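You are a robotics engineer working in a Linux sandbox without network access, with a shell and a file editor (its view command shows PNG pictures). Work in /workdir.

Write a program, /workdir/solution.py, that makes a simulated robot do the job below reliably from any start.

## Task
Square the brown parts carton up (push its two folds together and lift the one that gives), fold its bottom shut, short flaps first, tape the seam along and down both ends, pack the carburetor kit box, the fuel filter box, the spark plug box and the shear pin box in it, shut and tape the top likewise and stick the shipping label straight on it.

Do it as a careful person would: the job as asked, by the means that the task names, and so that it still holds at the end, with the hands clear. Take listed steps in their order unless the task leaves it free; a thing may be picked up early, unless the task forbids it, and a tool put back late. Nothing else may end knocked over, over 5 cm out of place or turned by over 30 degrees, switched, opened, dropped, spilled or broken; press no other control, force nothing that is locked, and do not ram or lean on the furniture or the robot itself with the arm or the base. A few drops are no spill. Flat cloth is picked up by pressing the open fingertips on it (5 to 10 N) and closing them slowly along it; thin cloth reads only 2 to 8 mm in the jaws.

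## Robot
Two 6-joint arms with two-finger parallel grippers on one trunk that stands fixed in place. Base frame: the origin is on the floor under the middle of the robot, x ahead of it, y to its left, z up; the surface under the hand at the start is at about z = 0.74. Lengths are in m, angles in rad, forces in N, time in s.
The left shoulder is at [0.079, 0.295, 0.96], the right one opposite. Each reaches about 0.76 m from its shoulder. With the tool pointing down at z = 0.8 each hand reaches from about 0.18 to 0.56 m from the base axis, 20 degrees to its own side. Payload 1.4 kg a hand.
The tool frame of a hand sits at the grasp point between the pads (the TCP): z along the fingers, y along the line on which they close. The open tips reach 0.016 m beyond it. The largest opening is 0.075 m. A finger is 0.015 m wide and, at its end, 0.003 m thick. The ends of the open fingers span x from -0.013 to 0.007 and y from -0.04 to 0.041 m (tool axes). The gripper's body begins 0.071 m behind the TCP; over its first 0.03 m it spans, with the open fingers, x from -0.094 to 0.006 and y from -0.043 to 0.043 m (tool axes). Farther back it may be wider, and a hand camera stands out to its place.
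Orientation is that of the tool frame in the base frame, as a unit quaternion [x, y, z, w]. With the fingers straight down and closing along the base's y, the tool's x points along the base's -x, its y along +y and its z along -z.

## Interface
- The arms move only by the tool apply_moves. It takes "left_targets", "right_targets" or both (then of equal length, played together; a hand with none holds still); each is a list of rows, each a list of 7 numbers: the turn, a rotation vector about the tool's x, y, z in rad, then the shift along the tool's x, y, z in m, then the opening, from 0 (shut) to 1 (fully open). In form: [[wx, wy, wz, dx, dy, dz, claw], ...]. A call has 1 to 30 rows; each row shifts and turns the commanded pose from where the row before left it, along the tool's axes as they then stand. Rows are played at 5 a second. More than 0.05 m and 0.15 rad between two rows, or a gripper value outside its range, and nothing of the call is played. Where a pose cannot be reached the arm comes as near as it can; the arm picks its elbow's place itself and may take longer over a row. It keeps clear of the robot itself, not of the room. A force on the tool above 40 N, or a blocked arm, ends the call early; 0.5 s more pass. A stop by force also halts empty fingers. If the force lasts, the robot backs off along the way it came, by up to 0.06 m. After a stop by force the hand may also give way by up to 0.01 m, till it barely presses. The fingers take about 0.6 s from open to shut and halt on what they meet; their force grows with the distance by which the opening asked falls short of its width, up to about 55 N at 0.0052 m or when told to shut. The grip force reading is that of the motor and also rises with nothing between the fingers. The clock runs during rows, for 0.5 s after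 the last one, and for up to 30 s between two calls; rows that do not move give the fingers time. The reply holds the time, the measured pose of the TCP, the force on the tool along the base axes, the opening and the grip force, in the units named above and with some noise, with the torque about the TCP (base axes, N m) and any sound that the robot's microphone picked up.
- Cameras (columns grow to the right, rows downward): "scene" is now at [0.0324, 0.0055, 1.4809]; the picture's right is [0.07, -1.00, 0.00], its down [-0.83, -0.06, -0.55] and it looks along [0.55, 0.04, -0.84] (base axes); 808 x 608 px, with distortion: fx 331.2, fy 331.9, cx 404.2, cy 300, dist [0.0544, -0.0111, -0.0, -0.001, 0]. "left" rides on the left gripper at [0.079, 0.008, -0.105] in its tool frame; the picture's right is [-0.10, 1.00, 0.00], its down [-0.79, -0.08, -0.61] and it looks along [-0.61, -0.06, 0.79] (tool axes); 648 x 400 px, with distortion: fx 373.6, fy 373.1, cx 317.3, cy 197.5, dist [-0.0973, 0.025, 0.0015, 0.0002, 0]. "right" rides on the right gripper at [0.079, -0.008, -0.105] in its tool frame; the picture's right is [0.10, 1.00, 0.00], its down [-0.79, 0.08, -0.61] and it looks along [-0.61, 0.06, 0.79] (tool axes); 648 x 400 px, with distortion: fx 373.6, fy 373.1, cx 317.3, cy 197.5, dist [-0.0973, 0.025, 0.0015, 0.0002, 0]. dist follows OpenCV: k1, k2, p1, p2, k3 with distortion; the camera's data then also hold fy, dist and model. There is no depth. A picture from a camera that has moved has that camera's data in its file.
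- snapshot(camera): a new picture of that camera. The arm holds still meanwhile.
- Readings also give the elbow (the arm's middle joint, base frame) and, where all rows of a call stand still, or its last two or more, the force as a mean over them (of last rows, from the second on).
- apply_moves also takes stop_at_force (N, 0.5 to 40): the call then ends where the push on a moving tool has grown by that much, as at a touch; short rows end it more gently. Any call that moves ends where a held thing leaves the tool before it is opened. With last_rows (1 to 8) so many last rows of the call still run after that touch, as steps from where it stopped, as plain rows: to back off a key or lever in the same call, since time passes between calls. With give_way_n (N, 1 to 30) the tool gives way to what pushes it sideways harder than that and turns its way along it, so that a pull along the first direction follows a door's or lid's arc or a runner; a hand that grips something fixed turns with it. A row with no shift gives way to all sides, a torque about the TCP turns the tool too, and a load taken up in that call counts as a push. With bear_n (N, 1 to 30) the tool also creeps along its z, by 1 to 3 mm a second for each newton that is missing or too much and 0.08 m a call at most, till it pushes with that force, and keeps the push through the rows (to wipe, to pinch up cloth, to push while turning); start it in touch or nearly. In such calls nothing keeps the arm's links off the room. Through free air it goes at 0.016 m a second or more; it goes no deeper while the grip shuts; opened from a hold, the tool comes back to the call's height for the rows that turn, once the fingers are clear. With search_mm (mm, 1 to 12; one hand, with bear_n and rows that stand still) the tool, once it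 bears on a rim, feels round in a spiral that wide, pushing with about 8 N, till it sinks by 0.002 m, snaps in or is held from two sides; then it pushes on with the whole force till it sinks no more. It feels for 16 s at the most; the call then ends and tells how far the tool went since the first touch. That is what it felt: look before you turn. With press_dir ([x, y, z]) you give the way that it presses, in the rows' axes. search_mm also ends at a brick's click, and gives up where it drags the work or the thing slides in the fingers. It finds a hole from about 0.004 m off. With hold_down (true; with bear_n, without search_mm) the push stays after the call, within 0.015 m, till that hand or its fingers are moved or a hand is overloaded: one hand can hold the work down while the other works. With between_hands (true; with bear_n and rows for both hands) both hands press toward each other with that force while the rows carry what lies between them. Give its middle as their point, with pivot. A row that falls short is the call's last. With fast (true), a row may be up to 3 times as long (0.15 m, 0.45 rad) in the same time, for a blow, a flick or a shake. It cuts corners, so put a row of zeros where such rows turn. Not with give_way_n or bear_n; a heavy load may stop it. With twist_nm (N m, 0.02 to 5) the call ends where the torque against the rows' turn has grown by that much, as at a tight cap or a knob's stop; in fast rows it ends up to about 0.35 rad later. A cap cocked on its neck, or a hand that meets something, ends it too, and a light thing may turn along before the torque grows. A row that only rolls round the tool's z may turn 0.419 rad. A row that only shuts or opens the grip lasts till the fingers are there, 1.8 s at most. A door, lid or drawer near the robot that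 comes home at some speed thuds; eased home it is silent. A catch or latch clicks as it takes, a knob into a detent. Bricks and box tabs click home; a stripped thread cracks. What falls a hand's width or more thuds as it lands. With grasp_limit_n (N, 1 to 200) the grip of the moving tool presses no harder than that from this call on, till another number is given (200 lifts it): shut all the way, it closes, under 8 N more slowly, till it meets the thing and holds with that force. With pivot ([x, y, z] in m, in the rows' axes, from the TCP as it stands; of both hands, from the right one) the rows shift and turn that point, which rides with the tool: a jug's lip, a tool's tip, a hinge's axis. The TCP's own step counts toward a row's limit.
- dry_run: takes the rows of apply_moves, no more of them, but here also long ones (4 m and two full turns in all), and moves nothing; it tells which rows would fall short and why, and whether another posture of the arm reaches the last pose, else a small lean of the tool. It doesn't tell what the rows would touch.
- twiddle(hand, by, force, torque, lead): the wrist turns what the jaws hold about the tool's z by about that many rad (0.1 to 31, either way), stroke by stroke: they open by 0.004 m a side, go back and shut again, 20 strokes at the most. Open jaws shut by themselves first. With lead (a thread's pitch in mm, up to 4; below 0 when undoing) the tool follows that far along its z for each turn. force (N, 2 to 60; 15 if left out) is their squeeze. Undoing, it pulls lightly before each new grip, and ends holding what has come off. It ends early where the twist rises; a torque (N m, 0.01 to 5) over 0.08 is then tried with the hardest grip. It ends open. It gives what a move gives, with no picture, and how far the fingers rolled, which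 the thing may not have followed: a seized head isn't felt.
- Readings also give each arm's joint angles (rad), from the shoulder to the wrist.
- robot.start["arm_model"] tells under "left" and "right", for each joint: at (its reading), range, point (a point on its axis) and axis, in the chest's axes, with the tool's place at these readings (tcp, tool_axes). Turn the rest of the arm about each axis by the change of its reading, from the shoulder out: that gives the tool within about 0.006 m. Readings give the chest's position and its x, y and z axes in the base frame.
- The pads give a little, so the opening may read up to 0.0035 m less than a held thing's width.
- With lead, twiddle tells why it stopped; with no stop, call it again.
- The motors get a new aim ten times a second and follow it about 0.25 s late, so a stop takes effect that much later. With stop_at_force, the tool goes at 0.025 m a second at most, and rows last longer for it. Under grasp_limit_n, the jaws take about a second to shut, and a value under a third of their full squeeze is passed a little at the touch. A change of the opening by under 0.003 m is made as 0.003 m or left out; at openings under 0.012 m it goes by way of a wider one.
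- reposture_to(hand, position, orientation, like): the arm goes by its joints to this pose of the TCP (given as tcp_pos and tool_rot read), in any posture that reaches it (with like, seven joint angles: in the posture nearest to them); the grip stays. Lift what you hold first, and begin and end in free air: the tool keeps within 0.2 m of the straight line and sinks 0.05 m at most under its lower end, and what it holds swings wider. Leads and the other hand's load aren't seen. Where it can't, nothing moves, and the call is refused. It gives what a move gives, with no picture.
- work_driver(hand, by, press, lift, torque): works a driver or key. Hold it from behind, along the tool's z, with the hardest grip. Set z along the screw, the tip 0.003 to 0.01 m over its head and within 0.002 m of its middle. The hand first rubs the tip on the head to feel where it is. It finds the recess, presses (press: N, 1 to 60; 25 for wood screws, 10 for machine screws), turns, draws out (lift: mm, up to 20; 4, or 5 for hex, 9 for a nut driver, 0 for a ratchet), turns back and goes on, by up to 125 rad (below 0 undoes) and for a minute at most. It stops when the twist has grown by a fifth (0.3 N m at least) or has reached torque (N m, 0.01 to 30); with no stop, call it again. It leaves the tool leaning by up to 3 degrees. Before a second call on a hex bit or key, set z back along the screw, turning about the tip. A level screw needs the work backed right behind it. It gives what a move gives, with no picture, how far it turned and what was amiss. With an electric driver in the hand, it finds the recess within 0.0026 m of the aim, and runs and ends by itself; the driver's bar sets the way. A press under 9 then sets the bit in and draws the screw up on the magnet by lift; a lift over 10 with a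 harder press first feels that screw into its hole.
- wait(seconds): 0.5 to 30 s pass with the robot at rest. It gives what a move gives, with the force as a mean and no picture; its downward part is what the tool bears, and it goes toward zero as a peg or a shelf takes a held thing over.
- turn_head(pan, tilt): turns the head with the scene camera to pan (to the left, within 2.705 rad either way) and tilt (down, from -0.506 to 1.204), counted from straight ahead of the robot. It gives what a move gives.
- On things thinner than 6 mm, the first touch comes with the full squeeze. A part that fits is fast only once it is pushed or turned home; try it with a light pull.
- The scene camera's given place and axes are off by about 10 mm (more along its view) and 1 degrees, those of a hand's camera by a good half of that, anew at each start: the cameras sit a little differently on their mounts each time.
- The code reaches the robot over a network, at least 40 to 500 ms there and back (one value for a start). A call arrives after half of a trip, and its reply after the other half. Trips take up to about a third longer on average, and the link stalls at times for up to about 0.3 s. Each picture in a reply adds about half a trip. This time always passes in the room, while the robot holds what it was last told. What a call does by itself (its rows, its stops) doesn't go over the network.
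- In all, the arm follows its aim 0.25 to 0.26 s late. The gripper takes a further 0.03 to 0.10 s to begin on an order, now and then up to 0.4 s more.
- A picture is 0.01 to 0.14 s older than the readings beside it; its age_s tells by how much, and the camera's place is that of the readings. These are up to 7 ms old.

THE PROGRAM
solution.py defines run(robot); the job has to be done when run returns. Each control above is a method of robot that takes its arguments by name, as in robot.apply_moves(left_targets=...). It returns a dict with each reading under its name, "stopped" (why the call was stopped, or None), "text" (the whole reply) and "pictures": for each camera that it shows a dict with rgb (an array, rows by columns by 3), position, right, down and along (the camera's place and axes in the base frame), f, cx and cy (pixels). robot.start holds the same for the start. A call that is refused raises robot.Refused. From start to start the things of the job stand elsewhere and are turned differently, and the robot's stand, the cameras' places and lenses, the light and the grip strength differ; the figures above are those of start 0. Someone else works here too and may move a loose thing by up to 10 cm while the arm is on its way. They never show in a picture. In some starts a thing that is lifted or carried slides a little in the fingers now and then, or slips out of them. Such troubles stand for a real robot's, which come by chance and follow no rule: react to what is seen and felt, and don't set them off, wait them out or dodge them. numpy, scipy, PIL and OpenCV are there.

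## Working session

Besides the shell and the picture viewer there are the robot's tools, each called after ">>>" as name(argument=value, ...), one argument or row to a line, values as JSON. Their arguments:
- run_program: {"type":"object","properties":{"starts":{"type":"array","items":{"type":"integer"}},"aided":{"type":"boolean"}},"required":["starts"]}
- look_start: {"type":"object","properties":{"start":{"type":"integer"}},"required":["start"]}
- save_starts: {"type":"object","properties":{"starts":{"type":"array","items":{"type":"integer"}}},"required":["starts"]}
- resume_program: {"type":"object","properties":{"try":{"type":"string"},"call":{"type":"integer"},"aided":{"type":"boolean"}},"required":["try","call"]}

Start 0 reads:
t: 0.0
left_tcp_pos: [0.3269, 0.2222, 0.956]
left_tool_rot: [0.001, 1.0, 0.002, 0.002]
left_force: [0.7, -0.2, -0.8]
left_ft_torque: [0.01, 0.01, 0.01]
left_opening: 0.075
left_grasp_force: 0.0
left_joint angles: [0.248, 0.185, 0.0, 1.717, 1.236, 1.574, 0.246]
left_elbow: [0.1261, 0.2832, 1.2202]
right_tcp_pos: [0.3211, -0.0881, 0.9563]
right_tool_rot: [-0.002, 1.0, 0.004, 0.001]
right_force: [-0.1, 0.1, -0.3]
right_ft_torque: [-0.01, 0.0, 0.01]
right_opening: 0.075
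right_grasp_force: 0.1
right_joint angles: [0.604, 0.38, 0.0, 1.464, 1.292, 1.564, 0.602]
right_elbow: [0.157, -0.233, 1.2049]
chest position: [-0.0002, 0.0, 0.9598]
chest axes: [[1.0, 0.0, 0.0], [0.0, 1.0, 0.0], [0.0, 0.0, 1.0]]
head pan, tilt: [0.07, 0.99]
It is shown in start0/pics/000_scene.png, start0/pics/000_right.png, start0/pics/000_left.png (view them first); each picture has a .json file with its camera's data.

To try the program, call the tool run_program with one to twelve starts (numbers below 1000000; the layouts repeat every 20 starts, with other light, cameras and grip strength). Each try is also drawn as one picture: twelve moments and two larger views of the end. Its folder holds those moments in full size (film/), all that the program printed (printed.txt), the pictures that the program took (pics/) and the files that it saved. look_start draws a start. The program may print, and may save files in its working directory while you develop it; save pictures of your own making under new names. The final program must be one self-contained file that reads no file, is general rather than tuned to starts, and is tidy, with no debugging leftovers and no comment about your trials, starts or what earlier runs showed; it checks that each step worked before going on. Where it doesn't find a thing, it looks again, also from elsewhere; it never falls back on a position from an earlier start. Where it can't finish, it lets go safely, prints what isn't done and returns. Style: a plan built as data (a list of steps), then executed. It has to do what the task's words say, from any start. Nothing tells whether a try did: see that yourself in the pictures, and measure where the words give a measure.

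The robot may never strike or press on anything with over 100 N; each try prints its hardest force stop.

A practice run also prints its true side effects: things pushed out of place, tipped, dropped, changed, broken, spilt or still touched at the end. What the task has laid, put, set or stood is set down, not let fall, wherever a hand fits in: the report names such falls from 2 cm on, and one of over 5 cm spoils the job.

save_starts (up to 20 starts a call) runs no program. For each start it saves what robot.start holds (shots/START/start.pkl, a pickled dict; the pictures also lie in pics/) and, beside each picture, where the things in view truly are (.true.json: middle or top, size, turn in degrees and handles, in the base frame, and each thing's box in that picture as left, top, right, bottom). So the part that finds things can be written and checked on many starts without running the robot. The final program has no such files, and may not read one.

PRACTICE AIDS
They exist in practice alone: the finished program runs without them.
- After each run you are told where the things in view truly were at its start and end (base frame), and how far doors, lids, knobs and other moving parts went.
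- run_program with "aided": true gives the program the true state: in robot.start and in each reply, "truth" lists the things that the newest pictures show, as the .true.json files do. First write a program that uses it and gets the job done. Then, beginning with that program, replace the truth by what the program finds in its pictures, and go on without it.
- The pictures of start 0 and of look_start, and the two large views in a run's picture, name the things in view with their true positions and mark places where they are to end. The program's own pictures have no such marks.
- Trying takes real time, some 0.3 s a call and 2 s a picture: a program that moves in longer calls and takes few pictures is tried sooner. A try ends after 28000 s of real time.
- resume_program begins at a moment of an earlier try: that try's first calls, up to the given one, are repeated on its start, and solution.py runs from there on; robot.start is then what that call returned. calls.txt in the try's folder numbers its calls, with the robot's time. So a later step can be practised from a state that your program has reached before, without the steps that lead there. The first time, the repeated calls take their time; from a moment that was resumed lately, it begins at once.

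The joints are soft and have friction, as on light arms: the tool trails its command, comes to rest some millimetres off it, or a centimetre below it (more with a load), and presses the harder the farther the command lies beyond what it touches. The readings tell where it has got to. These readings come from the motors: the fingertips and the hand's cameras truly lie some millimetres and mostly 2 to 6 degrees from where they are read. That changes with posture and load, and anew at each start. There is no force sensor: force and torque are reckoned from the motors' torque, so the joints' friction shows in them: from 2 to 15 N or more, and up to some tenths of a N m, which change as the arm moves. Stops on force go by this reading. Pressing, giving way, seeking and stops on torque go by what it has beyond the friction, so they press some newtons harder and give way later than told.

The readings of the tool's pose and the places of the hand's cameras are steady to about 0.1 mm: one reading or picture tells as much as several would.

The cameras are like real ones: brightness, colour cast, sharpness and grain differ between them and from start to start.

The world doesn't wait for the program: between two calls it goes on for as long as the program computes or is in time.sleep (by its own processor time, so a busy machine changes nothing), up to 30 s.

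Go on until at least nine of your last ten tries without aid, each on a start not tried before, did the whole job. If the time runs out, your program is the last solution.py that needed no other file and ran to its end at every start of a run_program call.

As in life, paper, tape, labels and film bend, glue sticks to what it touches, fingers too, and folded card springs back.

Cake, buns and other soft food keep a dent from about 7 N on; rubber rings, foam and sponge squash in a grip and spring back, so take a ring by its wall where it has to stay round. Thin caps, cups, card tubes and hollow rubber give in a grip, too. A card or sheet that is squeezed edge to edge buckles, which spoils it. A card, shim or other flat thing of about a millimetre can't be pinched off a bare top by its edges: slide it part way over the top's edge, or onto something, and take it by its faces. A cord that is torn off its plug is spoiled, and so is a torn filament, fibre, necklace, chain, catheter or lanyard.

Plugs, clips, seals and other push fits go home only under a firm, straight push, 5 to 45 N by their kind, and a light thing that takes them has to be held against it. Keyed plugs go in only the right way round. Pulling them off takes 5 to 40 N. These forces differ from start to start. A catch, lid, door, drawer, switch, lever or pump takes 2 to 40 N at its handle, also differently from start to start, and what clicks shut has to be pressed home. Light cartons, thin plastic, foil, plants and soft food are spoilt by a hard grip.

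```bash
cd /workdir && ls -laR . | head -50 && cat start0/pics/*.json && nproc && free -g && python3 -V
```

```text
.:
total 16
drwxr-xr-x  4 agent agent 4096 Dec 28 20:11 .
drwxr-xr-x 22 root  root  4096 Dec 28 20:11 ..
drwxr-xr-x  2 agent agent 4096 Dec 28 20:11 pics
drwxr-xr-x  3 agent agent 4096 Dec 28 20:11 start0

./pics:
total 8
drwxr-xr-x 2 agent agent 4096 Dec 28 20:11 .
drwxr-xr-x 4 agent agent 4096 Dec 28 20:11 ..

./start0:
total 12
drwxr-xr-x 3 agent agent 4096 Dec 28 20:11 .
drwxr-xr-x 4 agent agent 4096 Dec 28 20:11 ..
drwxr-xr-x 2 agent agent 4096 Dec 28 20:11 pics

./start0/pics:
total 1400
drwxr-xr-x 2 agent agent   4096 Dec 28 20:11 .
drwxr-xr-x 3 agent agent   4096 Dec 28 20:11 ..
-rw-r--r-- 1 agent agent    275 Jan  1  1970 000_left.json
-rw-r--r-- 1 agent agent 335902 Jan  1  1970 000_left.png
-rw-r--r-- 1 agent agent    275 Jan  1  1970 000_right.json
-rw-r--r-- 1 agent agent 354797 Jan  1  1970 000_right.png
-rw-r--r-- 1 agent agent    274 Jan  1  1970 000_scene.json
-rw-r--r-- 1 agent agent 715898 Jan  1  1970 000_scene.png
{"position": [0.2469, 0.2298, 1.0603], "right": [0.0993, 0.9951, 0.0033], "down": [0.7855, -0.0805, 0.6135], "along": [0.6108, -0.0583, -0.7897], "f": 373.6, "cx": 317.3, "cy": 197.5, "fy": 373.1, "dist": [-0.0973, 0.025, 0.0015, 0.0002, 0], "model": "radial", "age_s": 0.03}{"position": [0.2419, -0.0971, 1.0603], "right": [-0.1003, 0.9949, 0.0089], "down": [0.787, 0.0739, 0.6125], "along": [0.6087, 0.0684, -0.7904], "f": 373.6, "cx": 317.3, "cy": 197.5, "fy": 373.1, "dist": [-0.0973, 0.025, 0.0015, 0.0002, 0], "model": "radial", "age_s": 0.043}{"position": [0.0324, 0.0055, 1.4809], "right": [0.0695, -0.9976, 0.0], "down": [-0.8337, -0.0581, -0.5491], "along": [0.5478, 0.0382, -0.8357], "f": 331.2, "cx": 404.2, "cy": 300.0, "fy":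 331.9, "dist": [0.0544, -0.0111, -0.0, -0.001, 0], "model": "radial", "age_s": 0.042}2
               total        used        free      shared  buff/cache   available
Mem:               3           0           3           0           0           3
Swap:              0           0           0
Python 3.13.15
```

View /workdir/start0/pics/000_scene.png

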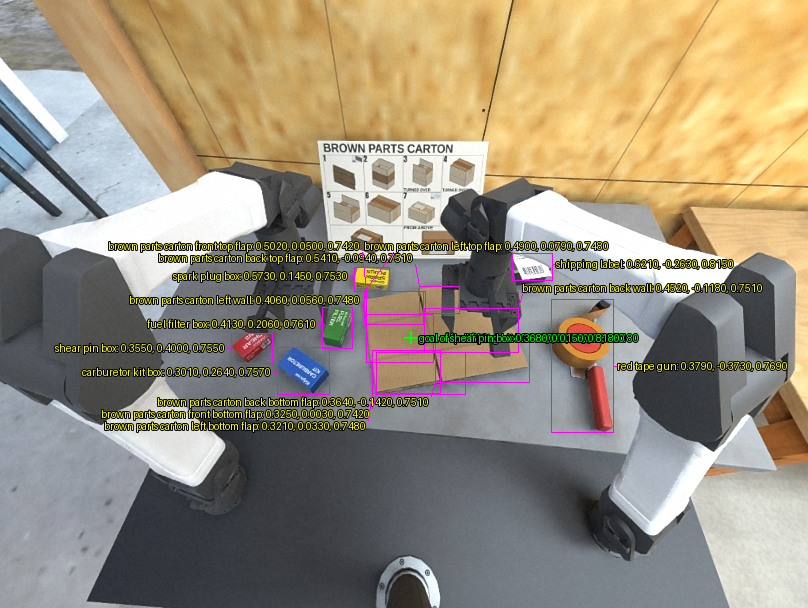

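View /workdir/start0/pics/000_right.png

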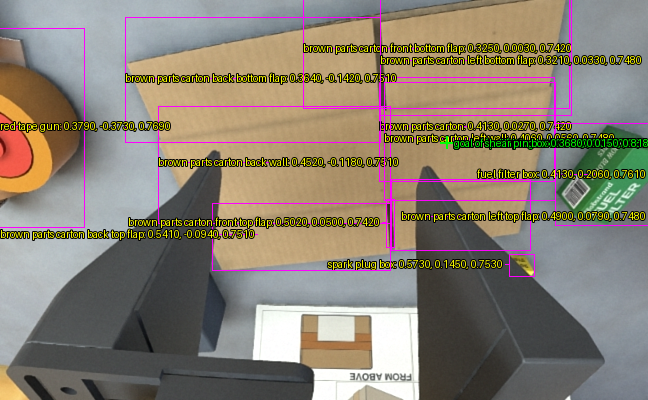

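View /workdir/start0/pics/000_left.png

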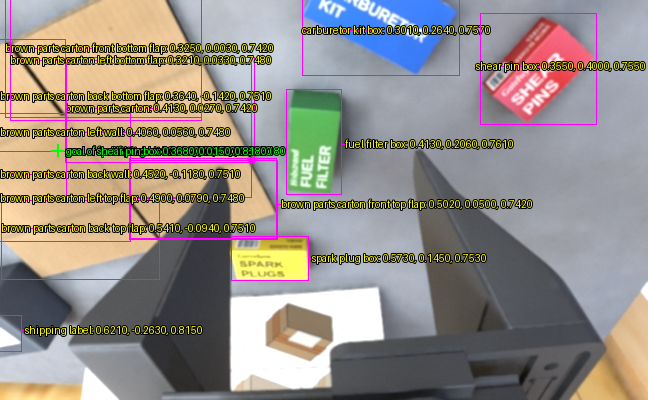

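>>> save_starts(
  starts=[0,1,2,3,4,5,6,7,8,9,10,11,12,13,14,15,16,17,18,19],
)

```text
shots/0: start.pkl, pics/000_scene.true.json, pics/000_right.true.json, pics/000_left.true.json
shots/1: start.pkl, pics/000_scene.true.json, pics/000_right.true.json, pics/000_left.true.json
shots/2: start.pkl, pics/000_scene.true.json, pics/000_right.true.json, pics/000_left.true.json
shots/3: start.pkl, pics/000_scene.true.json, pics/000_right.true.json, pics/000_left.true.json
shots/4: start.pkl, pics/000_scene.true.json, pics/000_right.true.json, pics/000_left.true.json
shots/5: start.pkl, pics/000_scene.true.json, pics/000_right.true.json, pics/000_left.true.json
shots/6: start.pkl, pics/000_scene.true.json, pics/000_right.true.json, pics/000_left.true.json
shots/7: start.pkl, pics/000_scene.true.json, pics/000_right.true.json, pics/000_left.true.json
shots/8: start.pkl, pics/000_scene.true.json, pics/000_right.true.json, pics/000_left.true.json
shots/9: start.pkl, pics/000_scene.true.json, pics/000_right.true.json, pics/000_left.true.json
shots/10: start.pkl, pics/000_scene.true.json, pics/000_right.true.json, pics/000_left.true.json
shots/11: start.pkl, pics/000_scene.true.json, pics/000_right.true.json, pics/000_left.true.json
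shots/12: start.pkl, pics/000_scene.true.json, pics/000_right.true.json, pics/000_left.true.json
shots/13: start.pkl, pics/000_scene.true.json, pics/000_right.true.json, pics/000_left.true.json
shots/14: start.pkl, pics/000_scene.true.json, pics/000_right.true.json, pics/000_left.true.json
shots/15: start.pkl, pics/000_scene.true.json, pics/000_right.true.json, pics/000_left.true.json
shots/16: start.pkl, pics/000_scene.true.json, pics/000_right.true.json, pics/000_left.true.json
shots/17: start.pkl, pics/000_scene.true.json, pics/000_right.true.json, pics/000_left.true.json
shots/18: start.pkl, pics/000_scene.true.json, pics/000_right.true.json, pics/000_left.true.json
shots/19: start.pkl, pics/000_scene.true.json, pics/000_right.true.json, pics/000_left.true.json
```

```bash
cd /workdir && ls -R shots/0 && cat shots/0/pics/000_scene.true.json && python3 -c "
import pickle
d=pickle.load(open('shots/0/start.pkl','rb'))
for k,v in d.items():
    if k=='pictures':
        for c,p in v.items(): print(c,{a:(b if a!='rgb' else b.shape) for a,b in p.items()})
    else: print(k,':',v)
"; pip list 2>/dev/null
```

```text
shots/0:
pics
start.pkl

shots/0/pics:
000_left.json
000_left.png
000_left.true.json
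000_right.json
000_right.png
000_right.true.json
000_scene.json
000_scene.png
000_scene.true.json
{"time_s": 0.0, "things": [{"name": "brown parts carton", "centre": [0.413, 0.027, 0.742], "size": [0.21, 0.106, 0.004], "yaw": -75.0, "tilt": 0, "foot_top_z": [0.74, 0.743]}, {"name": "carburetor kit box", "centre": [0.301, 0.264, 0.757], "size": [0.1, 0.054, 0.034], "yaw": 61.0, "tilt": 0, "foot_top_z": [0.74, 0.774], "box": [277, 347, 329, 394]}, {"name": "brown parts carton inside", "top": [0.368, 0.015, 0.818], "size": [0.198, 0.138], "yaw": -75.0}, {"name": "fuel filter box", "centre": [0.413, 0.206, 0.761], "size": [0.085, 0.042, 0.042], "yaw": 171.0, "tilt": 0, "foot_top_z": [0.74, 0.782], "box": [322, 307, 352, 348]}, {"name": "spark plug box", "centre": [0.573, 0.145, 0.753], "size": [0.088, 0.05, 0.026], "yaw": 87.0, "tilt": 0, "foot_top_z": [0.74, 0.766], "box": [354, 267, 389, 291]}, {"name": "shear pin box", "centre": [0.355, 0.4, 0.755], "size": [0.07, 0.045, 0.03], "yaw": 145.0, "tilt": 0, "foot_top_z": [0.74, 0.77], "box": [231, 333, 272, 363]}, {"name": "shipping label", "centre": [0.621, -0.263, 0.815], "size": [0.076, 0.114, 0.0], "yaw": -75.0, "tilt": 0, "foot_top_z": [0.814, 0.816], "box": [512, 253, 552, 280]}, {"name": "brown parts carton back bottom flap", "centre": [0.364, -0.142, 0.751], "handles": [[0.344, -0.182, 0.751]], "moves": "turns", "axis": [0.26, -0.97, 0.0], "pivot": [0.401, -0.132, 0.751], "now": 0.0, "shut_open": [90.0, 0.0], "box": [435, 337, 529, 382]}, {"name": "brown parts carton front bottom flap", "centre": [0.325, 0.003, 0.742], "handles": [[0.288, 0.028, 0.742]], "moves": "turns", "axis": [-0.26, 0.97, 0.0], "pivot": [0.362, 0.013, 0.742], "now": 0.0, "shut_open": [90.0, 0.0], "box": [376, 352, 465, 394]}, {"name": "brown parts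 carton left bottom flap", "centre": [0.321, 0.033, 0.748], "handles": [[0.299, 0.002, 0.749]], "moves": "turns", "axis": [0.26, -0.97, 0.03], "pivot": [0.358, 0.043, 0.748], "now": 0.0, "shut_open": [90.0, 0.0], "box": [372, 350, 440, 393]}, {"name": "brown parts carton back wall", "centre": [0.452, -0.118, 0.751], "moves": "turns", "axis": [-0.97, -0.26, 0.0], "pivot": [0.48, -0.219, 0.749], "now": 178.0, "shut_open": [90.0, 0.0], "box": [424, 308, 518, 352]}, {"name": "brown parts carton left wall", "centre": [0.406, 0.056, 0.748], "moves": "turns", "axis": [-0.97, -0.26, 0.0], "pivot": [0.425, -0.017, 0.749], "now": 2.0, "shut_open": [90.0, 0.0], "box": [366, 314, 433, 362]}, {"name": "brown parts carton back top flap", "centre": [0.541, -0.094, 0.751], "handles": [[0.569, -0.087, 0.751]], "moves": "turns", "axis": [-0.26, 0.97, 0.0], "pivot": [0.504, -0.104, 0.751], "now": 0.0, "shut_open": [90.0, 0.0], "box": [419, 286, 459, 313]}, {"name": "brown parts carton left top flap", "centre": [0.49, 0.079, 0.748], "handles": [[0.519, 0.086, 0.748]], "moves": "turns", "axis": [-0.26, 0.97, -0.03], "pivot": [0.453, 0.069, 0.748], "now": 0.0, "shut_open": [90.0, 0.0], "box": [364, 291, 423, 324]}, {"name": "brown parts carton front top flap", "centre": [0.502, 0.05, 0.742], "handles": [[0.53, 0.058, 0.742]], "moves": "turns", "axis": [0.26, -0.97, 0.0], "pivot": [0.465, 0.041, 0.742], "now": 0.0, "shut_open": [90.0, 0.0], "box": [366, 291, 425, 314]}, {"name": "red tape gun", "centre": [0.379, -0.373, 0.769], "size": [0.307, 0.125, 0.058], "yaw": -5.0, "tilt": 0, "foot_top_z": [0.74, 0.798], "handles": [[0.284, -0.381, 0.769]], "box": [551, 299, 613, 432]}]}stopped : None
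text : t: 0.0
left_tcp_pos: [0.3269, 0.2222, 0.956]
left_tool_rot: [0.001, 1.0, 0.002, 0.002]
left_force: [0.7, -0.2, -0.8]
left_ft_torque: [0.01, 0.01, 0.01]
left_opening: 0.075
left_grasp_force: 0.0
left_joint angles: [0.248, 0.185, 0.0, 1.717, 1.236, 1.574, 0.246]
left_elbow: [0.1261, 0.2832, 1.2202]
right_tcp_pos: [0.3211, -0.0881, 0.9563]
right_tool_rot: [-0.002, 1.0, 0.004, 0.001]
right_force: [-0.1, 0.1, -0.3]
right_ft_torque: [-0.01, 0.0, 0.01]
right_opening: 0.075
right_grasp_force: 0.1
right_joint angles: [0.604, 0.38, 0.0, 1.464, 1.292, 1.564, 0.602]
right_elbow: [0.157, -0.233, 1.2049]
chest position: [-0.0002, 0.0, 0.9598]
chest axes: [[1.0, 0.0, 0.0], [0.0, 1.0, 0.0], [0.0, 0.0, 1.0]]
head pan, tilt: [0.07, 0.99]
t : 0.0
left_tcp_pos : [0.3269, 0.2222, 0.956]
left_tool_rot : [0.001, 1.0, 0.002, 0.002]
left_force : [0.7, -0.2, -0.8]
left_ft_torque : [0.01, 0.01, 0.01]
left_opening : 0.075
left_grasp_force : 0.0
left_joint angles : [0.248, 0.185, 0.0, 1.717, 1.236, 1.574, 0.246]
left_elbow : [0.1261, 0.2832, 1.2202]
right_tcp_pos : [0.3211, -0.0881, 0.9563]
right_tool_rot : [-0.002, 1.0, 0.004, 0.001]
right_force : [-0.1, 0.1, -0.3]
right_ft_torque : [-0.01, 0.0, 0.01]
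right_opening : 0.075
right_grasp_force : 0.1
right_joint angles : [0.604, 0.38, 0.0, 1.464, 1.292, 1.564, 0.602]
right_elbow : [0.157, -0.233, 1.2049]
chest position : [-0.0002, 0.0, 0.9598]
chest axes : [[1.0, 0.0, 0.0], [0.0, 1.0, 0.0], [0.0, 0.0, 1.0]]
head pan, tilt : [0.07, 0.99]
scene {'position': array([0.0324, 0.0055, 1.4809]), 'right': array([ 0.0695, -0.9976,  0.    ]), 'down': array([-0.8337, -0.0581, -0.5491]), 'along': array([ 0.5478,  0.0382, -0.8357]), 'f': 331.2, 'cx': 404.2, 'cy': 300.0, 'fy': 331.9, 'dist': array([ 0.0544, -0.0111, -0.    , -0.001 ,  0.    ]), 'model': 'radial', 'age_s': 0.042, 'rgb': (608, 808, 3)}
right {'position': array([ 0.2419, -0.0971,  1.0603]), 'right': array([-0.1003,  0.9949,  0.0089]), 'down': array([0.787 , 0.0739, 0.6125]), 'along': array([ 0.6087,  0.0684, -0.7904]), 'f': 373.6, 'cx': 317.3, 'cy': 197.5, 'fy': 373.1, 'dist': array([-0.0973,  0.025 ,  0.0015,  0.0002,  0.    ]), 'model': 'radial', 'age_s': 0.043, 'rgb': (400, 648, 3)}
left {'position': array([0.2469, 0.2298, 1.0603]), 'right': array([0.0993, 0.9951, 0.0033]), 'down': array([ 0.7855, -0.0805,  0.6135]), 'along': array([ 0.6108, -0.0583, -0.7897]), 'f': 373.6, 'cx': 317.3, 'cy': 197.5, 'fy': 373.1, 'dist': array([-0.0973,  0.025 ,  0.0015,  0.0002,  0.    ]), 'model': 'radial', 'age_s': 0.03, 'rgb': (400, 648, 3)}
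arm_model : {'left': {'at': [0.24749, 0.18466, 0.0, 1.71793, 1.23587, 1.57429, 0.24609], 'range': [[-2.58309, 3.01942], [-1.53589, 2.05949], [0.0, 0.0], [0.03491, 3.05433], [-1.53589, 1.53589], [0.03491, 3.10669], [-2.05949, 2.05949]], 'point': [[0.06, 0.3, -0.0409], [0.0794, 0.2951, 0.0], [0.0794, 0.2951, 0.0], [0.1264, 0.2832, 0.2595], [0.3699, 0.2217, 0.2365], [0.4084, 0.212, 0.1626], [0.3703, 0.2217, 0.1272]], 'axis': [[0.0, 0.0, -1.0], [0.245, 0.9695, 0.0], [0.0, 0.0, 0.0], [0.245, 0.9695, 0.0], [0.245, 0.9695, 0.0], [0.9695, -0.245, 0.0032], [-0.004, -0.0026, 1.0]], 'slides': [False, False, False, False, False, False, False], 'tcp': [0.3268, 0.2221, -0.004], 'tool_axes': [[-1.0, 0.0014, -0.004], [0.0014, 1.0, 0.0026], [0.004, 0.0026, -1.0]]}, 'right': {'at': [0.60476, 0.38118, 0.0, 1.46346, 1.29102, 1.56451, 0.60144], 'range': [[-2.58309, 3.01942], [-1.53589, 2.05949], [0.0, 0.0], [0.03491, 3.05433], [-1.53589, 1.53589], [0.03491, 3.10669], [-2.05949, 2.05949]], 'point': [[0.06, -0.3, -0.0409], [0.0764, -0.2886, 0.0], [0.0764, -0.2886, 0.0], [0.1572, -0.2328, 0.245], [0.3646, -0.0895, 0.2365], [0.3975, -0.0668, 0.1628], [0.365, -0.0889, 0.1272]], 'axis': [[0.0, 0.0, 1.0], [-0.5685, 0.8227, 0.0], [0.0, 0.0, 0.0], [-0.5685, 0.8227, 0.0], [-0.5685, 0.8227, 0.0], [-0.8227, -0.5685, -0.0058], [0.0012, 0.0084, -1.0]], 'slides': [False, False, False, False, False, False, False], 'tcp': [0.3212, -0.088, -0.0038], 'tool_axes': [[-1.0, -0.0033, -0.0012], [-0.0033, 1.0, 0.0084], [0.0012, 0.0084, -1.0]]}}
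```

View /workdir/pics/a.png

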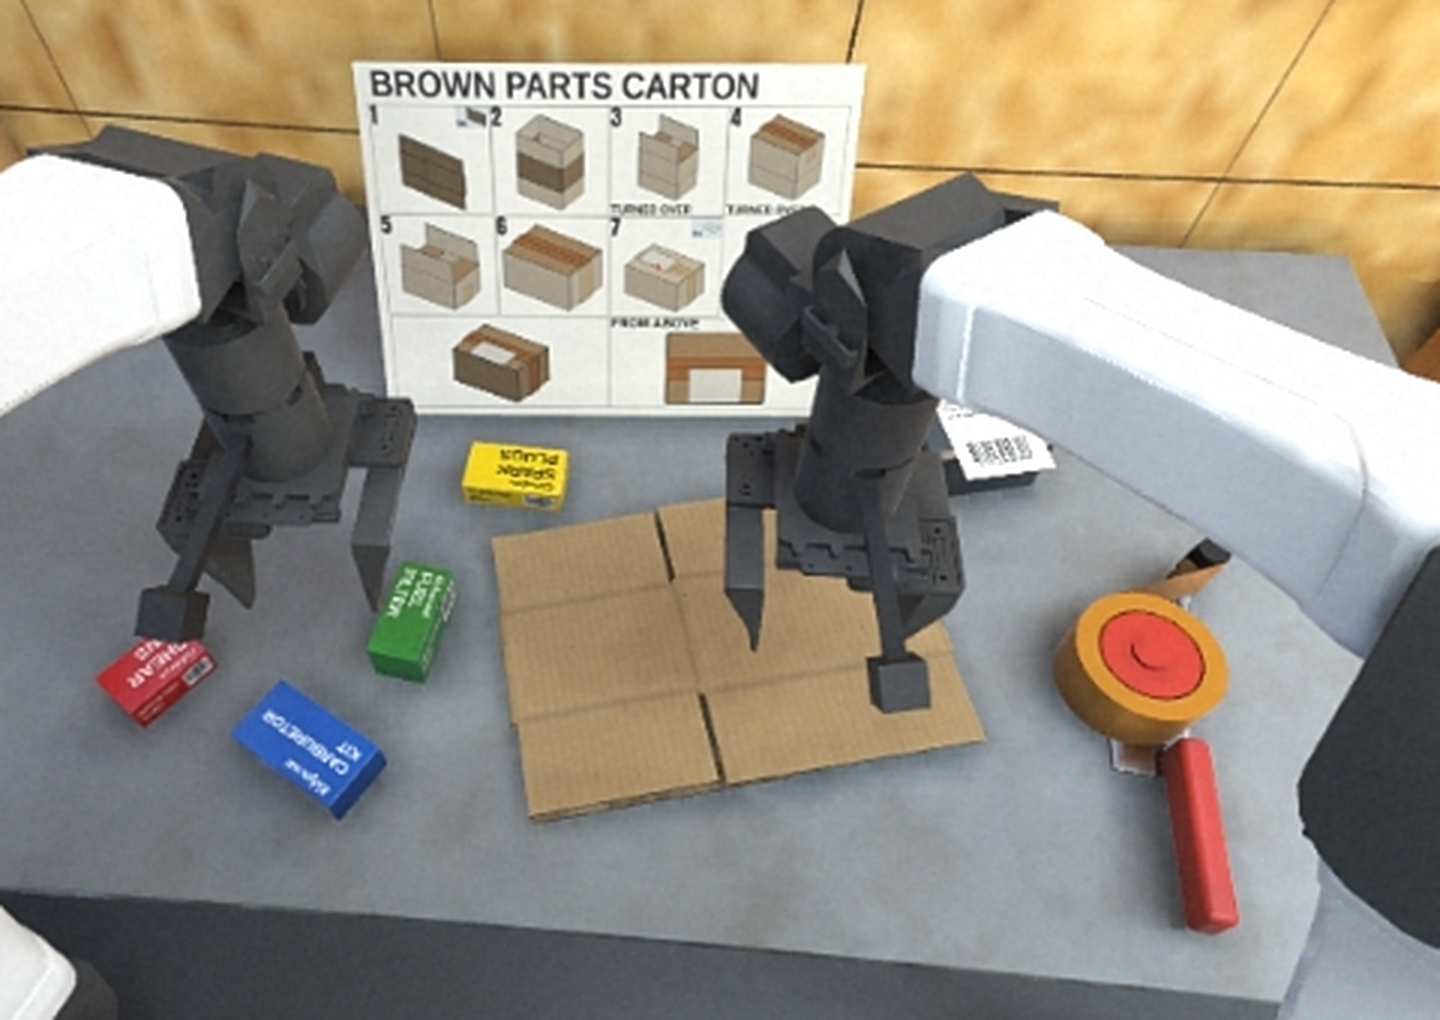

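View /workdir/pics/all0.png

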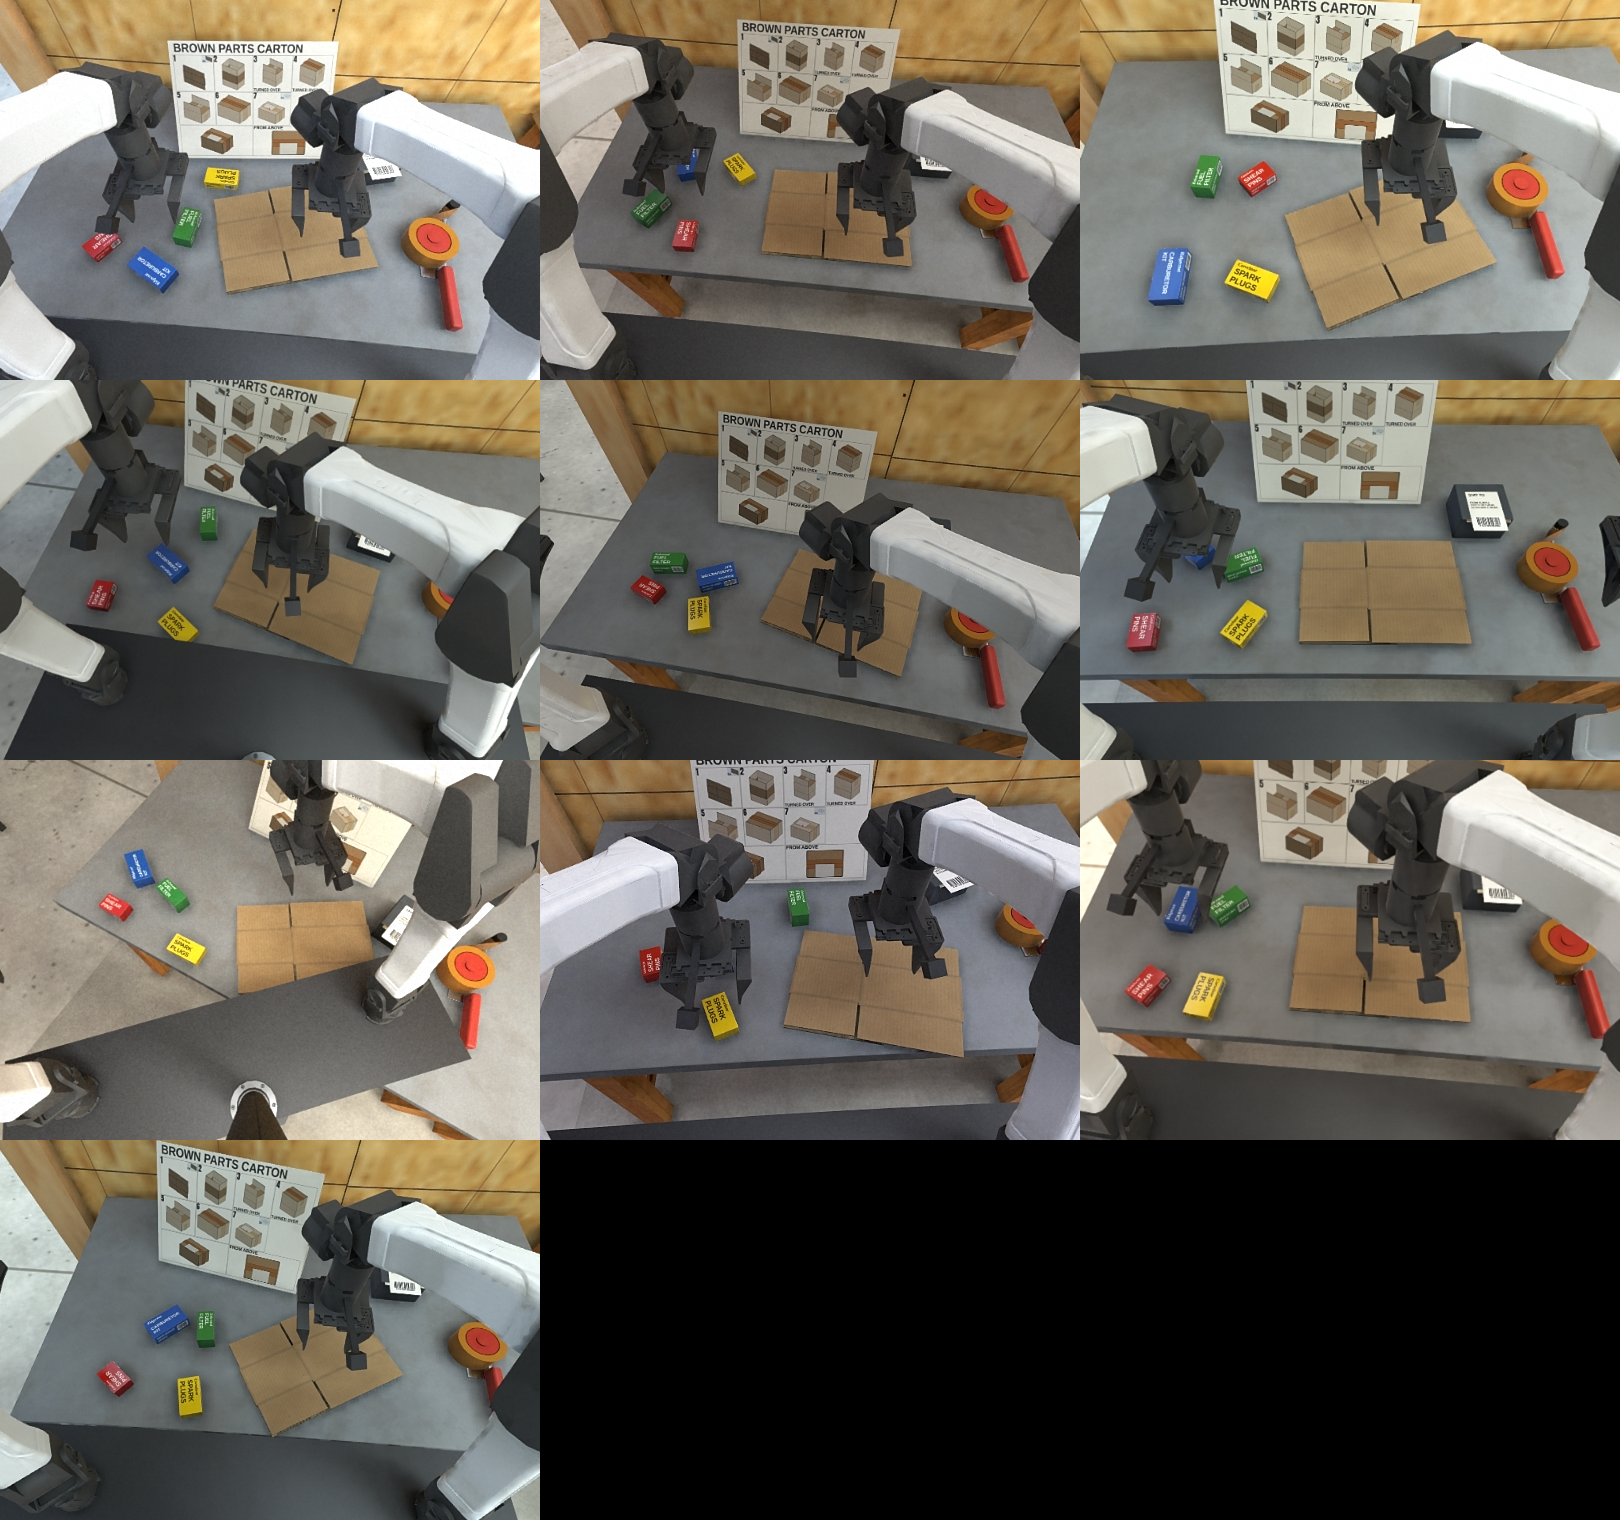

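View /workdir/pics/all1.png

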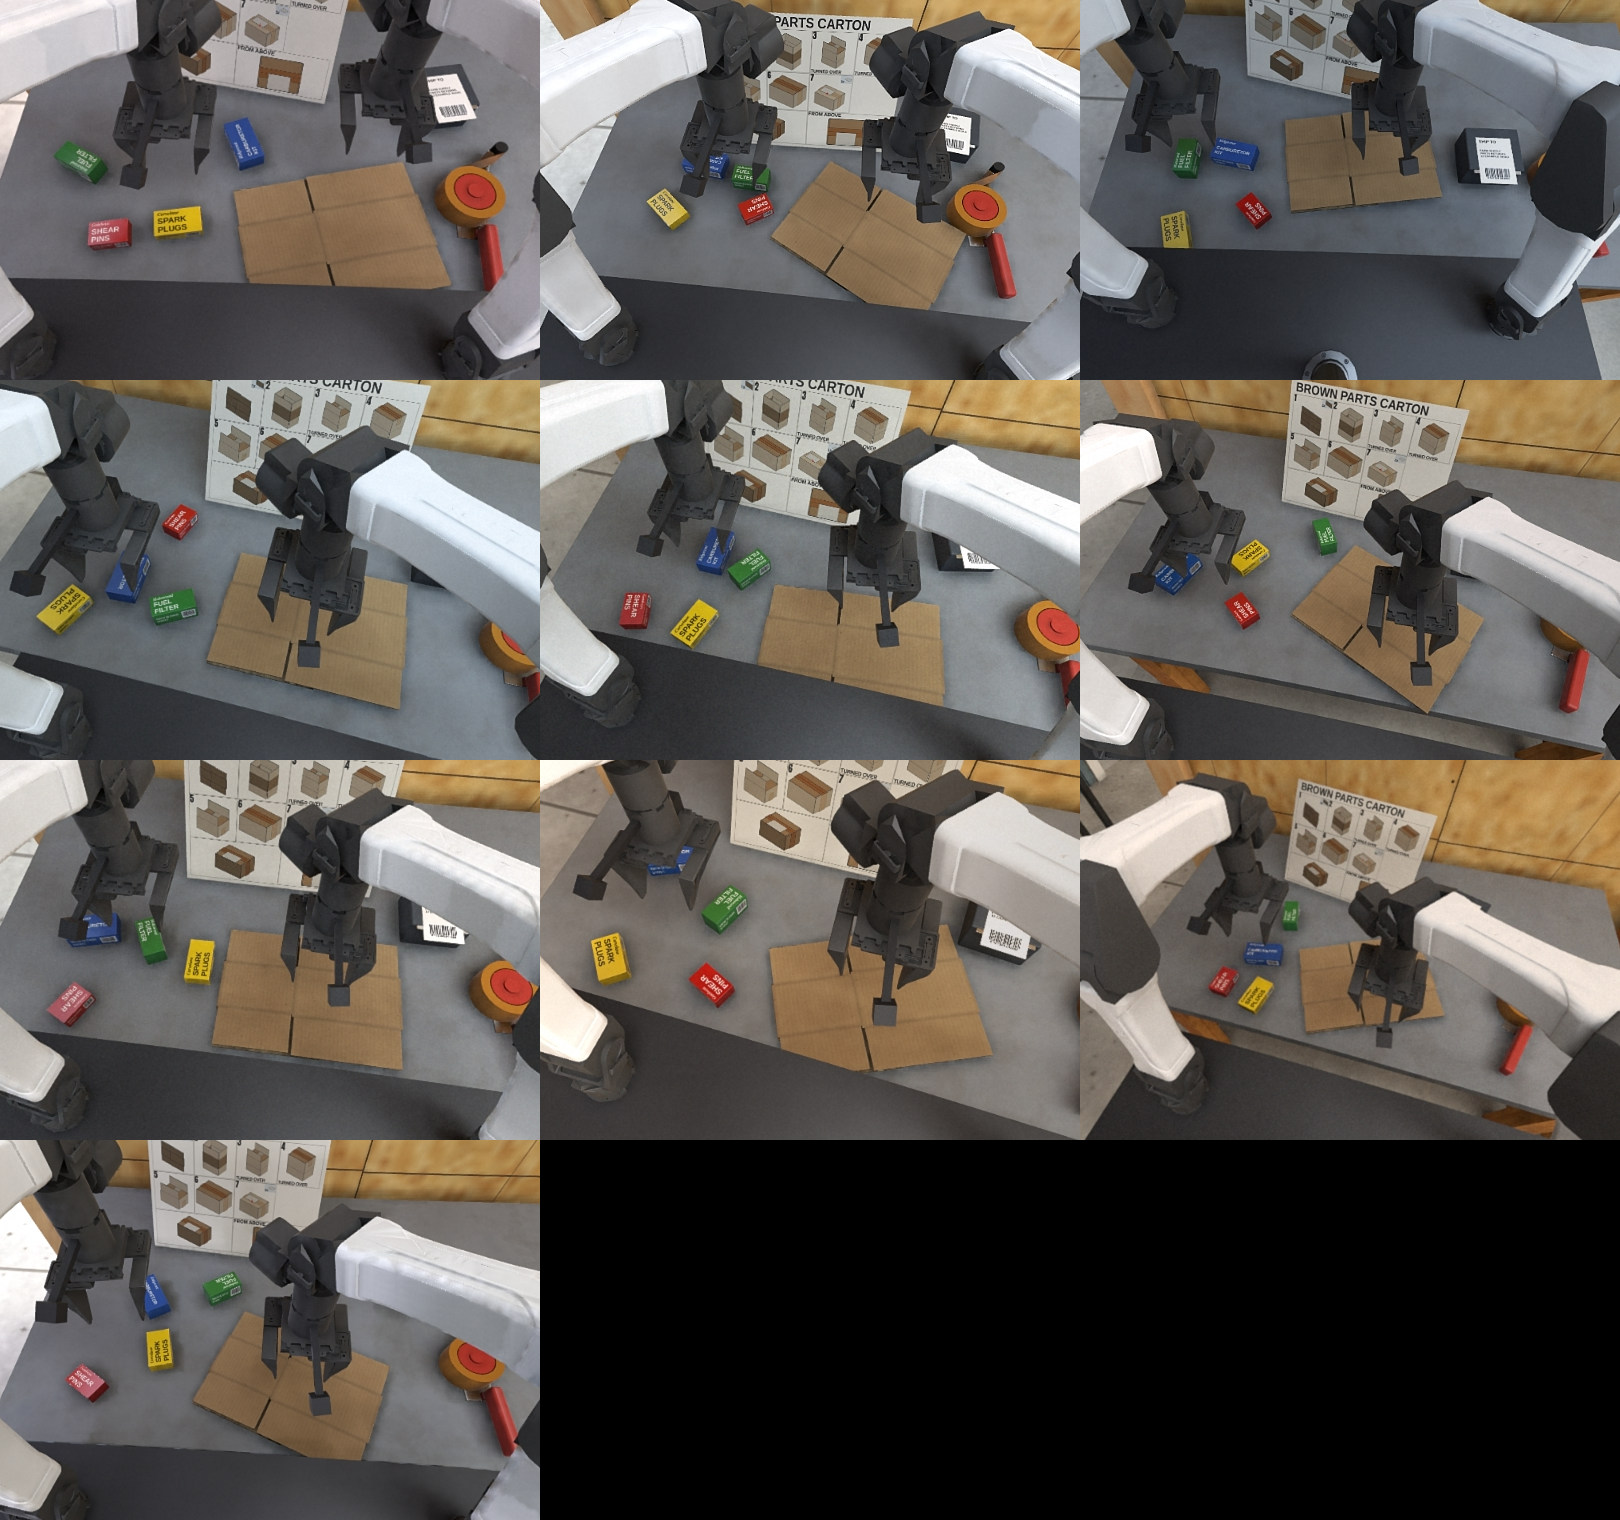

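```bash
mkdir -p /workdir/dev && cd /workdir && cat > dev/kin0.py <<'E'
import pickle,numpy as np
from scipy.spatial.transform import Rotation as Rot
np.set_printoptions(precision=4,suppress=True,linewidth=160)
def fk(m,q):
    R=np.eye(3);p=np.zeros(3);pts=[];axs=[]
    for a,pt,q0,qq in zip(m['axis'],m['point'],m['at'],q):
        a=np.array(a);pt=np.array(pt)
        pts.append(R@pt+p);axs.append(R@a)
        if np.linalg.norm(a)<.5: continue
        r=Rot.from_rotvec(a/np.linalg.norm(a)*(qq-q0)).as_matrix()
        p=R@(pt-r@pt)+p;R=R@r
    return R@np.array(m['tcp'])+p,R@np.array(m['tool_axes']).T,np.array(pts),np.array(axs)
for s in (0,3,5):
  d=pickle.load(open(f'shots/{s}/start.pkl','rb'))
  for h in ('left','right'):
    m=d['arm_model'][h]
    p,R,pts,axs=fk(m,[0,0,0,np.pi/2,0,np.pi/2,0])
    if s==0: print(h,p,'\n',R,'\n',np.c_[pts,axs])
    else: print(h,p,pts[-1])
  for c,p in d['pictures'].items(): print(c,p['f'],p['cx'],p['cy'],p['dist'],p['rgb'].shape,p['position'])
E
python3 dev/kin0.py; python3 - <<'E'
import pickle
for i in range(20):
    d=pickle.load(open(f'/workdir/shots/{i}/start.pkl','rb'))
    print(i,[(round(p['f']),p['rgb'].shape[:2]) for c,p in d['pictures'].items()],d['pictures']['scene']['position'],d['left_tool_rot'],d['right_tool_rot'])
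E
```

```text
left [0.5653 0.3    0.2801] 
 [[ 0.0001  0.      1.    ]
 [-0.      1.     -0.    ]
 [-1.     -0.      0.0001]] 
 [[ 0.06    0.3    -0.0409  0.      0.     -1.    ]
 [ 0.08    0.3     0.      0.      1.      0.    ]
 [ 0.08    0.3     0.      0.      0.      0.    ]
 [ 0.08    0.3     0.264   0.      1.      0.    ]
 [ 0.325   0.3     0.3241  0.      1.      0.    ]
 [ 0.399   0.3     0.3635 -0.0001  0.      1.    ]
 [ 0.4343  0.3     0.3241 -1.      0.     -0.0001]]
right [ 0.5652 -0.3001  0.28  ] 
 [[-0.0002  0.0001  1.    ]
 [-0.0001  1.     -0.0001]
 [-1.     -0.     -0.0002]] 
 [[ 0.06   -0.3    -0.0409  0.      0.      1.    ]
 [ 0.08   -0.2999  0.      0.0001  1.      0.    ]
 [ 0.08   -0.2999  0.      0.      0.      0.    ]
 [ 0.08   -0.3     0.2639  0.0001  1.      0.    ]
 [ 0.325  -0.3     0.3239  0.0001  1.     -0.    ]
 [ 0.3989 -0.3     0.3635 -0.0001  0.     -1.    ]
 [ 0.4343 -0.3     0.324   1.     -0.0001 -0.0002]]
scene 331.2 404.2 300.0 [ 0.0544 -0.0111 -0.     -0.001   0.    ] (608, 808, 3) [0.0324 0.0055 1.4809]
right 373.6 317.3 197.5 [-0.0973  0.025   0.0015  0.0002  0.    ] (400, 648, 3) [ 0.2419 -0.0971  1.0603]
left 373.6 317.3 197.5 [-0.0973  0.025   0.0015  0.0002  0.    ] (400, 648, 3) [0.2469 0.2298 1.0603]
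left [0.5654 0.3    0.28  ] [0.4343 0.3001 0.324 ]
right [ 0.5653 -0.3     0.28  ] [ 0.4343 -0.3     0.324 ]
scene 314.4 404.2 300.0 [ 0.0544 -0.0111 -0.     -0.001   0.    ] (608, 808, 3) [0.0219 0.0121 1.4718]
right 373.6 317.3 197.5 [-0.0973  0.025   0.0015  0.0002  0.    ] (400, 648, 3) [ 0.1933 -0.0123  1.0606]
left 373.6 317.3 197.5 [-0.0973  0.025   0.0015  0.0002  0.    ] (400, 648, 3) [0.218  0.2667 1.1183]
left [0.5653 0.3    0.28  ] [0.4343 0.3    0.324 ]
right [ 0.5653 -0.3     0.28  ] [ 0.4343 -0.3     0.3241]
scene 367.5 404.2 300.0 [ 0.0544 -0.0111 -0.     -0.001   0.    ] (608, 808, 3) [ 0.0287 -0.0005  1.4769]
right 373.6 317.3 197.5 [-0.0973  0.025   0.0015  0.0002  0.    ] (400, 648, 3) [ 0.1989 -0.4453  1.0981]
left 373.6 317.3 197.5 [-0.0973  0.025   0.0015  0.0002  0.    ] (400, 648, 3) [0.2496 0.2269 1.0597]
0 [(331, (608, 808)), (374, (400, 648)), (374, (400, 648))] [0.0324 0.0055 1.4809] [0.001, 1.0, 0.002, 0.002] [-0.002, 1.0, 0.004, 0.001]
1 [(328, (608, 808)), (374, (400, 648)), (374, (400, 648))] [0.0321 0.0087 1.4809] [0.0, 1.0, 0.002, 0.001] [-0.002, 1.0, -0.001, 0.004]
2 [(399, (608, 808)), (374, (400, 648)), (374, (400, 648))] [ 0.0309 -0.0015  1.479 ] [-0.001, 1.0, 0.006, 0.001] [0.0, 1.0, 0.005, 0.0]
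3 [(314, (608, 808)), (374, (400, 648)), (374, (400, 648))] [0.0219 0.0121 1.4718] [0.001, 1.0, -0.001, -0.001] [-0.002, 1.0, 0.004, -0.001]
4 [(327, (608, 808)), (374, (400, 648)), (374, (400, 648))] [0.0321 0.0134 1.4816] [-0.001, 1.0, 0.004, -0.002] [-0.001, 1.0, 0.003, -0.002]
5 [(368, (608, 808)), (374, (400, 648)), (374, (400, 648))] [ 2.8700e-02 -5.0000e-04  1.4769e+00] [-0.001, 1.0, 0.004, 0.002] [0.001, 1.0, -0.005, 0.0]
6 [(294, (608, 808)), (374, (400, 648)), (374, (400, 648))] [ 0.0129 -0.0174  1.4661] [-0.003, 1.0, 0.005, -0.002] [0.001, 1.0, 0.004, 0.002]
7 [(393, (608, 808)), (374, (400, 648)), (374, (400, 648))] [ 0.0332 -0.0021  1.4816] [0.002, 1.0, -0.003, 0.0] [-0.001, 1.0, 0.004, 0.001]
8 [(390, (608, 808)), (374, (400, 648)), (374, (400, 648))] [0.0276 0.0069 1.4762] [0.0, 1.0, 0.003, 0.005] [0.0, 1.0, 0.001, 0.002]
9 [(314, (608, 808)), (374, (400, 648)), (374, (400, 648))] [0.0255 0.0041 1.4741] [-0.003, 1.0, 0.006, 0.0] [-0.002, 1.0, -0.002, 0.003]
10 [(400, (608, 808)), (374, (400, 648)), (374, (400, 648))] [0.0226 0.0016 1.4716] [0.002, 1.0, -0.004, 0.001] [0.0, 1.0, 0.003, -0.001]
11 [(348, (608, 808)), (374, (400, 648)), (374, (400, 648))] [0.0272 0.006  1.4757] [-0.001, 1.0, -0.003, 0.0] [-0.002, 1.0, 0.003, 0.0]
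12 [(339, (608, 808)), (374, (400, 648)), (374, (400, 648))] [1.8200e-02 9.0000e-04 1.4681e+00] [0.0, 1.0, 0.002, 0.002] [-0.003, 1.0, -0.001, 0.003]
13 [(407, (608, 808)), (374, (400, 648)), (374, (400, 648))] [0.0272 0.018  1.4776] [0.0, 1.0, 0.002, 0.0] [-0.003, 1.0, 0.001, -0.003]
14 [(364, (608, 808)), (374, (400, 648)), (374, (400, 648))] [0.0234 0.0141 1.4734] [0.0, 1.0, -0.002, 0.0] [-0.002, 1.0, 0.001, 0.003]
15 [(364, (608, 808)), (374, (400, 648)), (374, (400, 648))] [0.0311 0.0134 1.4805] [0.005, 1.0, -0.004, -0.004] [-0.001, 1.0, 0.002, 0.002]
16 [(400, (608, 808)), (374, (400, 648)), (374, (400, 648))] [0.0254 0.0079 1.4684] [0.0, 1.0, -0.003, -0.001] [-0.001, 1.0, 0.001, 0.004]
17 [(410, (608, 808)), (374, (400, 648)), (374, (400, 648))] [0.0208 0.0192 1.4723] [0.001, 1.0, -0.004, 0.002] [-0.001, 1.0, -0.002, 0.003]
18 [(305, (608, 808)), (374, (400, 648)), (374, (400, 648))] [0.028  0.0209 1.4791] [0.0, 1.0, 0.003, 0.002] [-0.002, 1.0, 0.002, -0.002]
19 [(360, (608, 808)), (374, (400, 648)), (374, (400, 648))] [0.0275 0.0052 1.476 ] [0.001, 1.0, -0.005, 0.002] [-0.002, 1.0, -0.001, 0.003]
```

```bash
cd /workdir && cat > solution.py <<'E'
import os,sys,time,pickle
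import numpy as np
from scipy.spatial.transform import Rotation as Rot
np.set_printoptions(precision=4,suppress=True,linewidth=160)
def run(robot):
    print(os.getcwd(),os.listdir('.'))
    print([m for m in dir(robot) if not m.startswith('_')])
    s=robot.start
    print(s.keys())
    def show(r,tag):
        print(tag,r['t'],r['stopped'],[ (k,r[k]) for k in ('left_tcp_pos','left_tool_rot','left_force','right_tcp_pos','right_force')],list(r.get('pictures',{}).keys()))
    r=robot.apply_moves(left_targets=[[0,0,0,0,0,-.03,1]]*3,right_targets=[[0,0,0,0,-.04,-.03,1]]*3); show(r,'up'); print(r['text']); print(r.keys())
    for k in range(2):
        r=robot.apply_moves(left_targets=[[0,0,0,0,0,0,1]]); show(r,'zero')
    r=robot.wait(seconds=1); show(r,'wait')
    r=robot.apply_moves(left_targets=[[0,0,0,0,0,.03,1]]*3); show(r,'down')
    r=robot.apply_moves(left_targets=[[0,0,0,0,0,-.003,1]]); show(r,'up3')
    r=robot.apply_moves(left_targets=[[0,0,0,0,0,-.003,1]]); show(r,'up3')
    r=robot.apply_moves(left_targets=[[0,0,0,0,0,-.003,1]]); show(r,'up3')
    r=robot.apply_moves(left_targets=[[0,0,0,0,0,-.003,1]]); show(r,'up3')
    r=robot.dry_run(left_targets=[[0,0,0,-.5,0,0,1]]); print(r)
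    r=robot.snapshot(camera='scene'); print(r.keys(), r['text'])
    r=robot.turn_head(pan=-0.4,tilt=1.1); print(r.keys(), r['text'])
E
```

```text
(no output)
```

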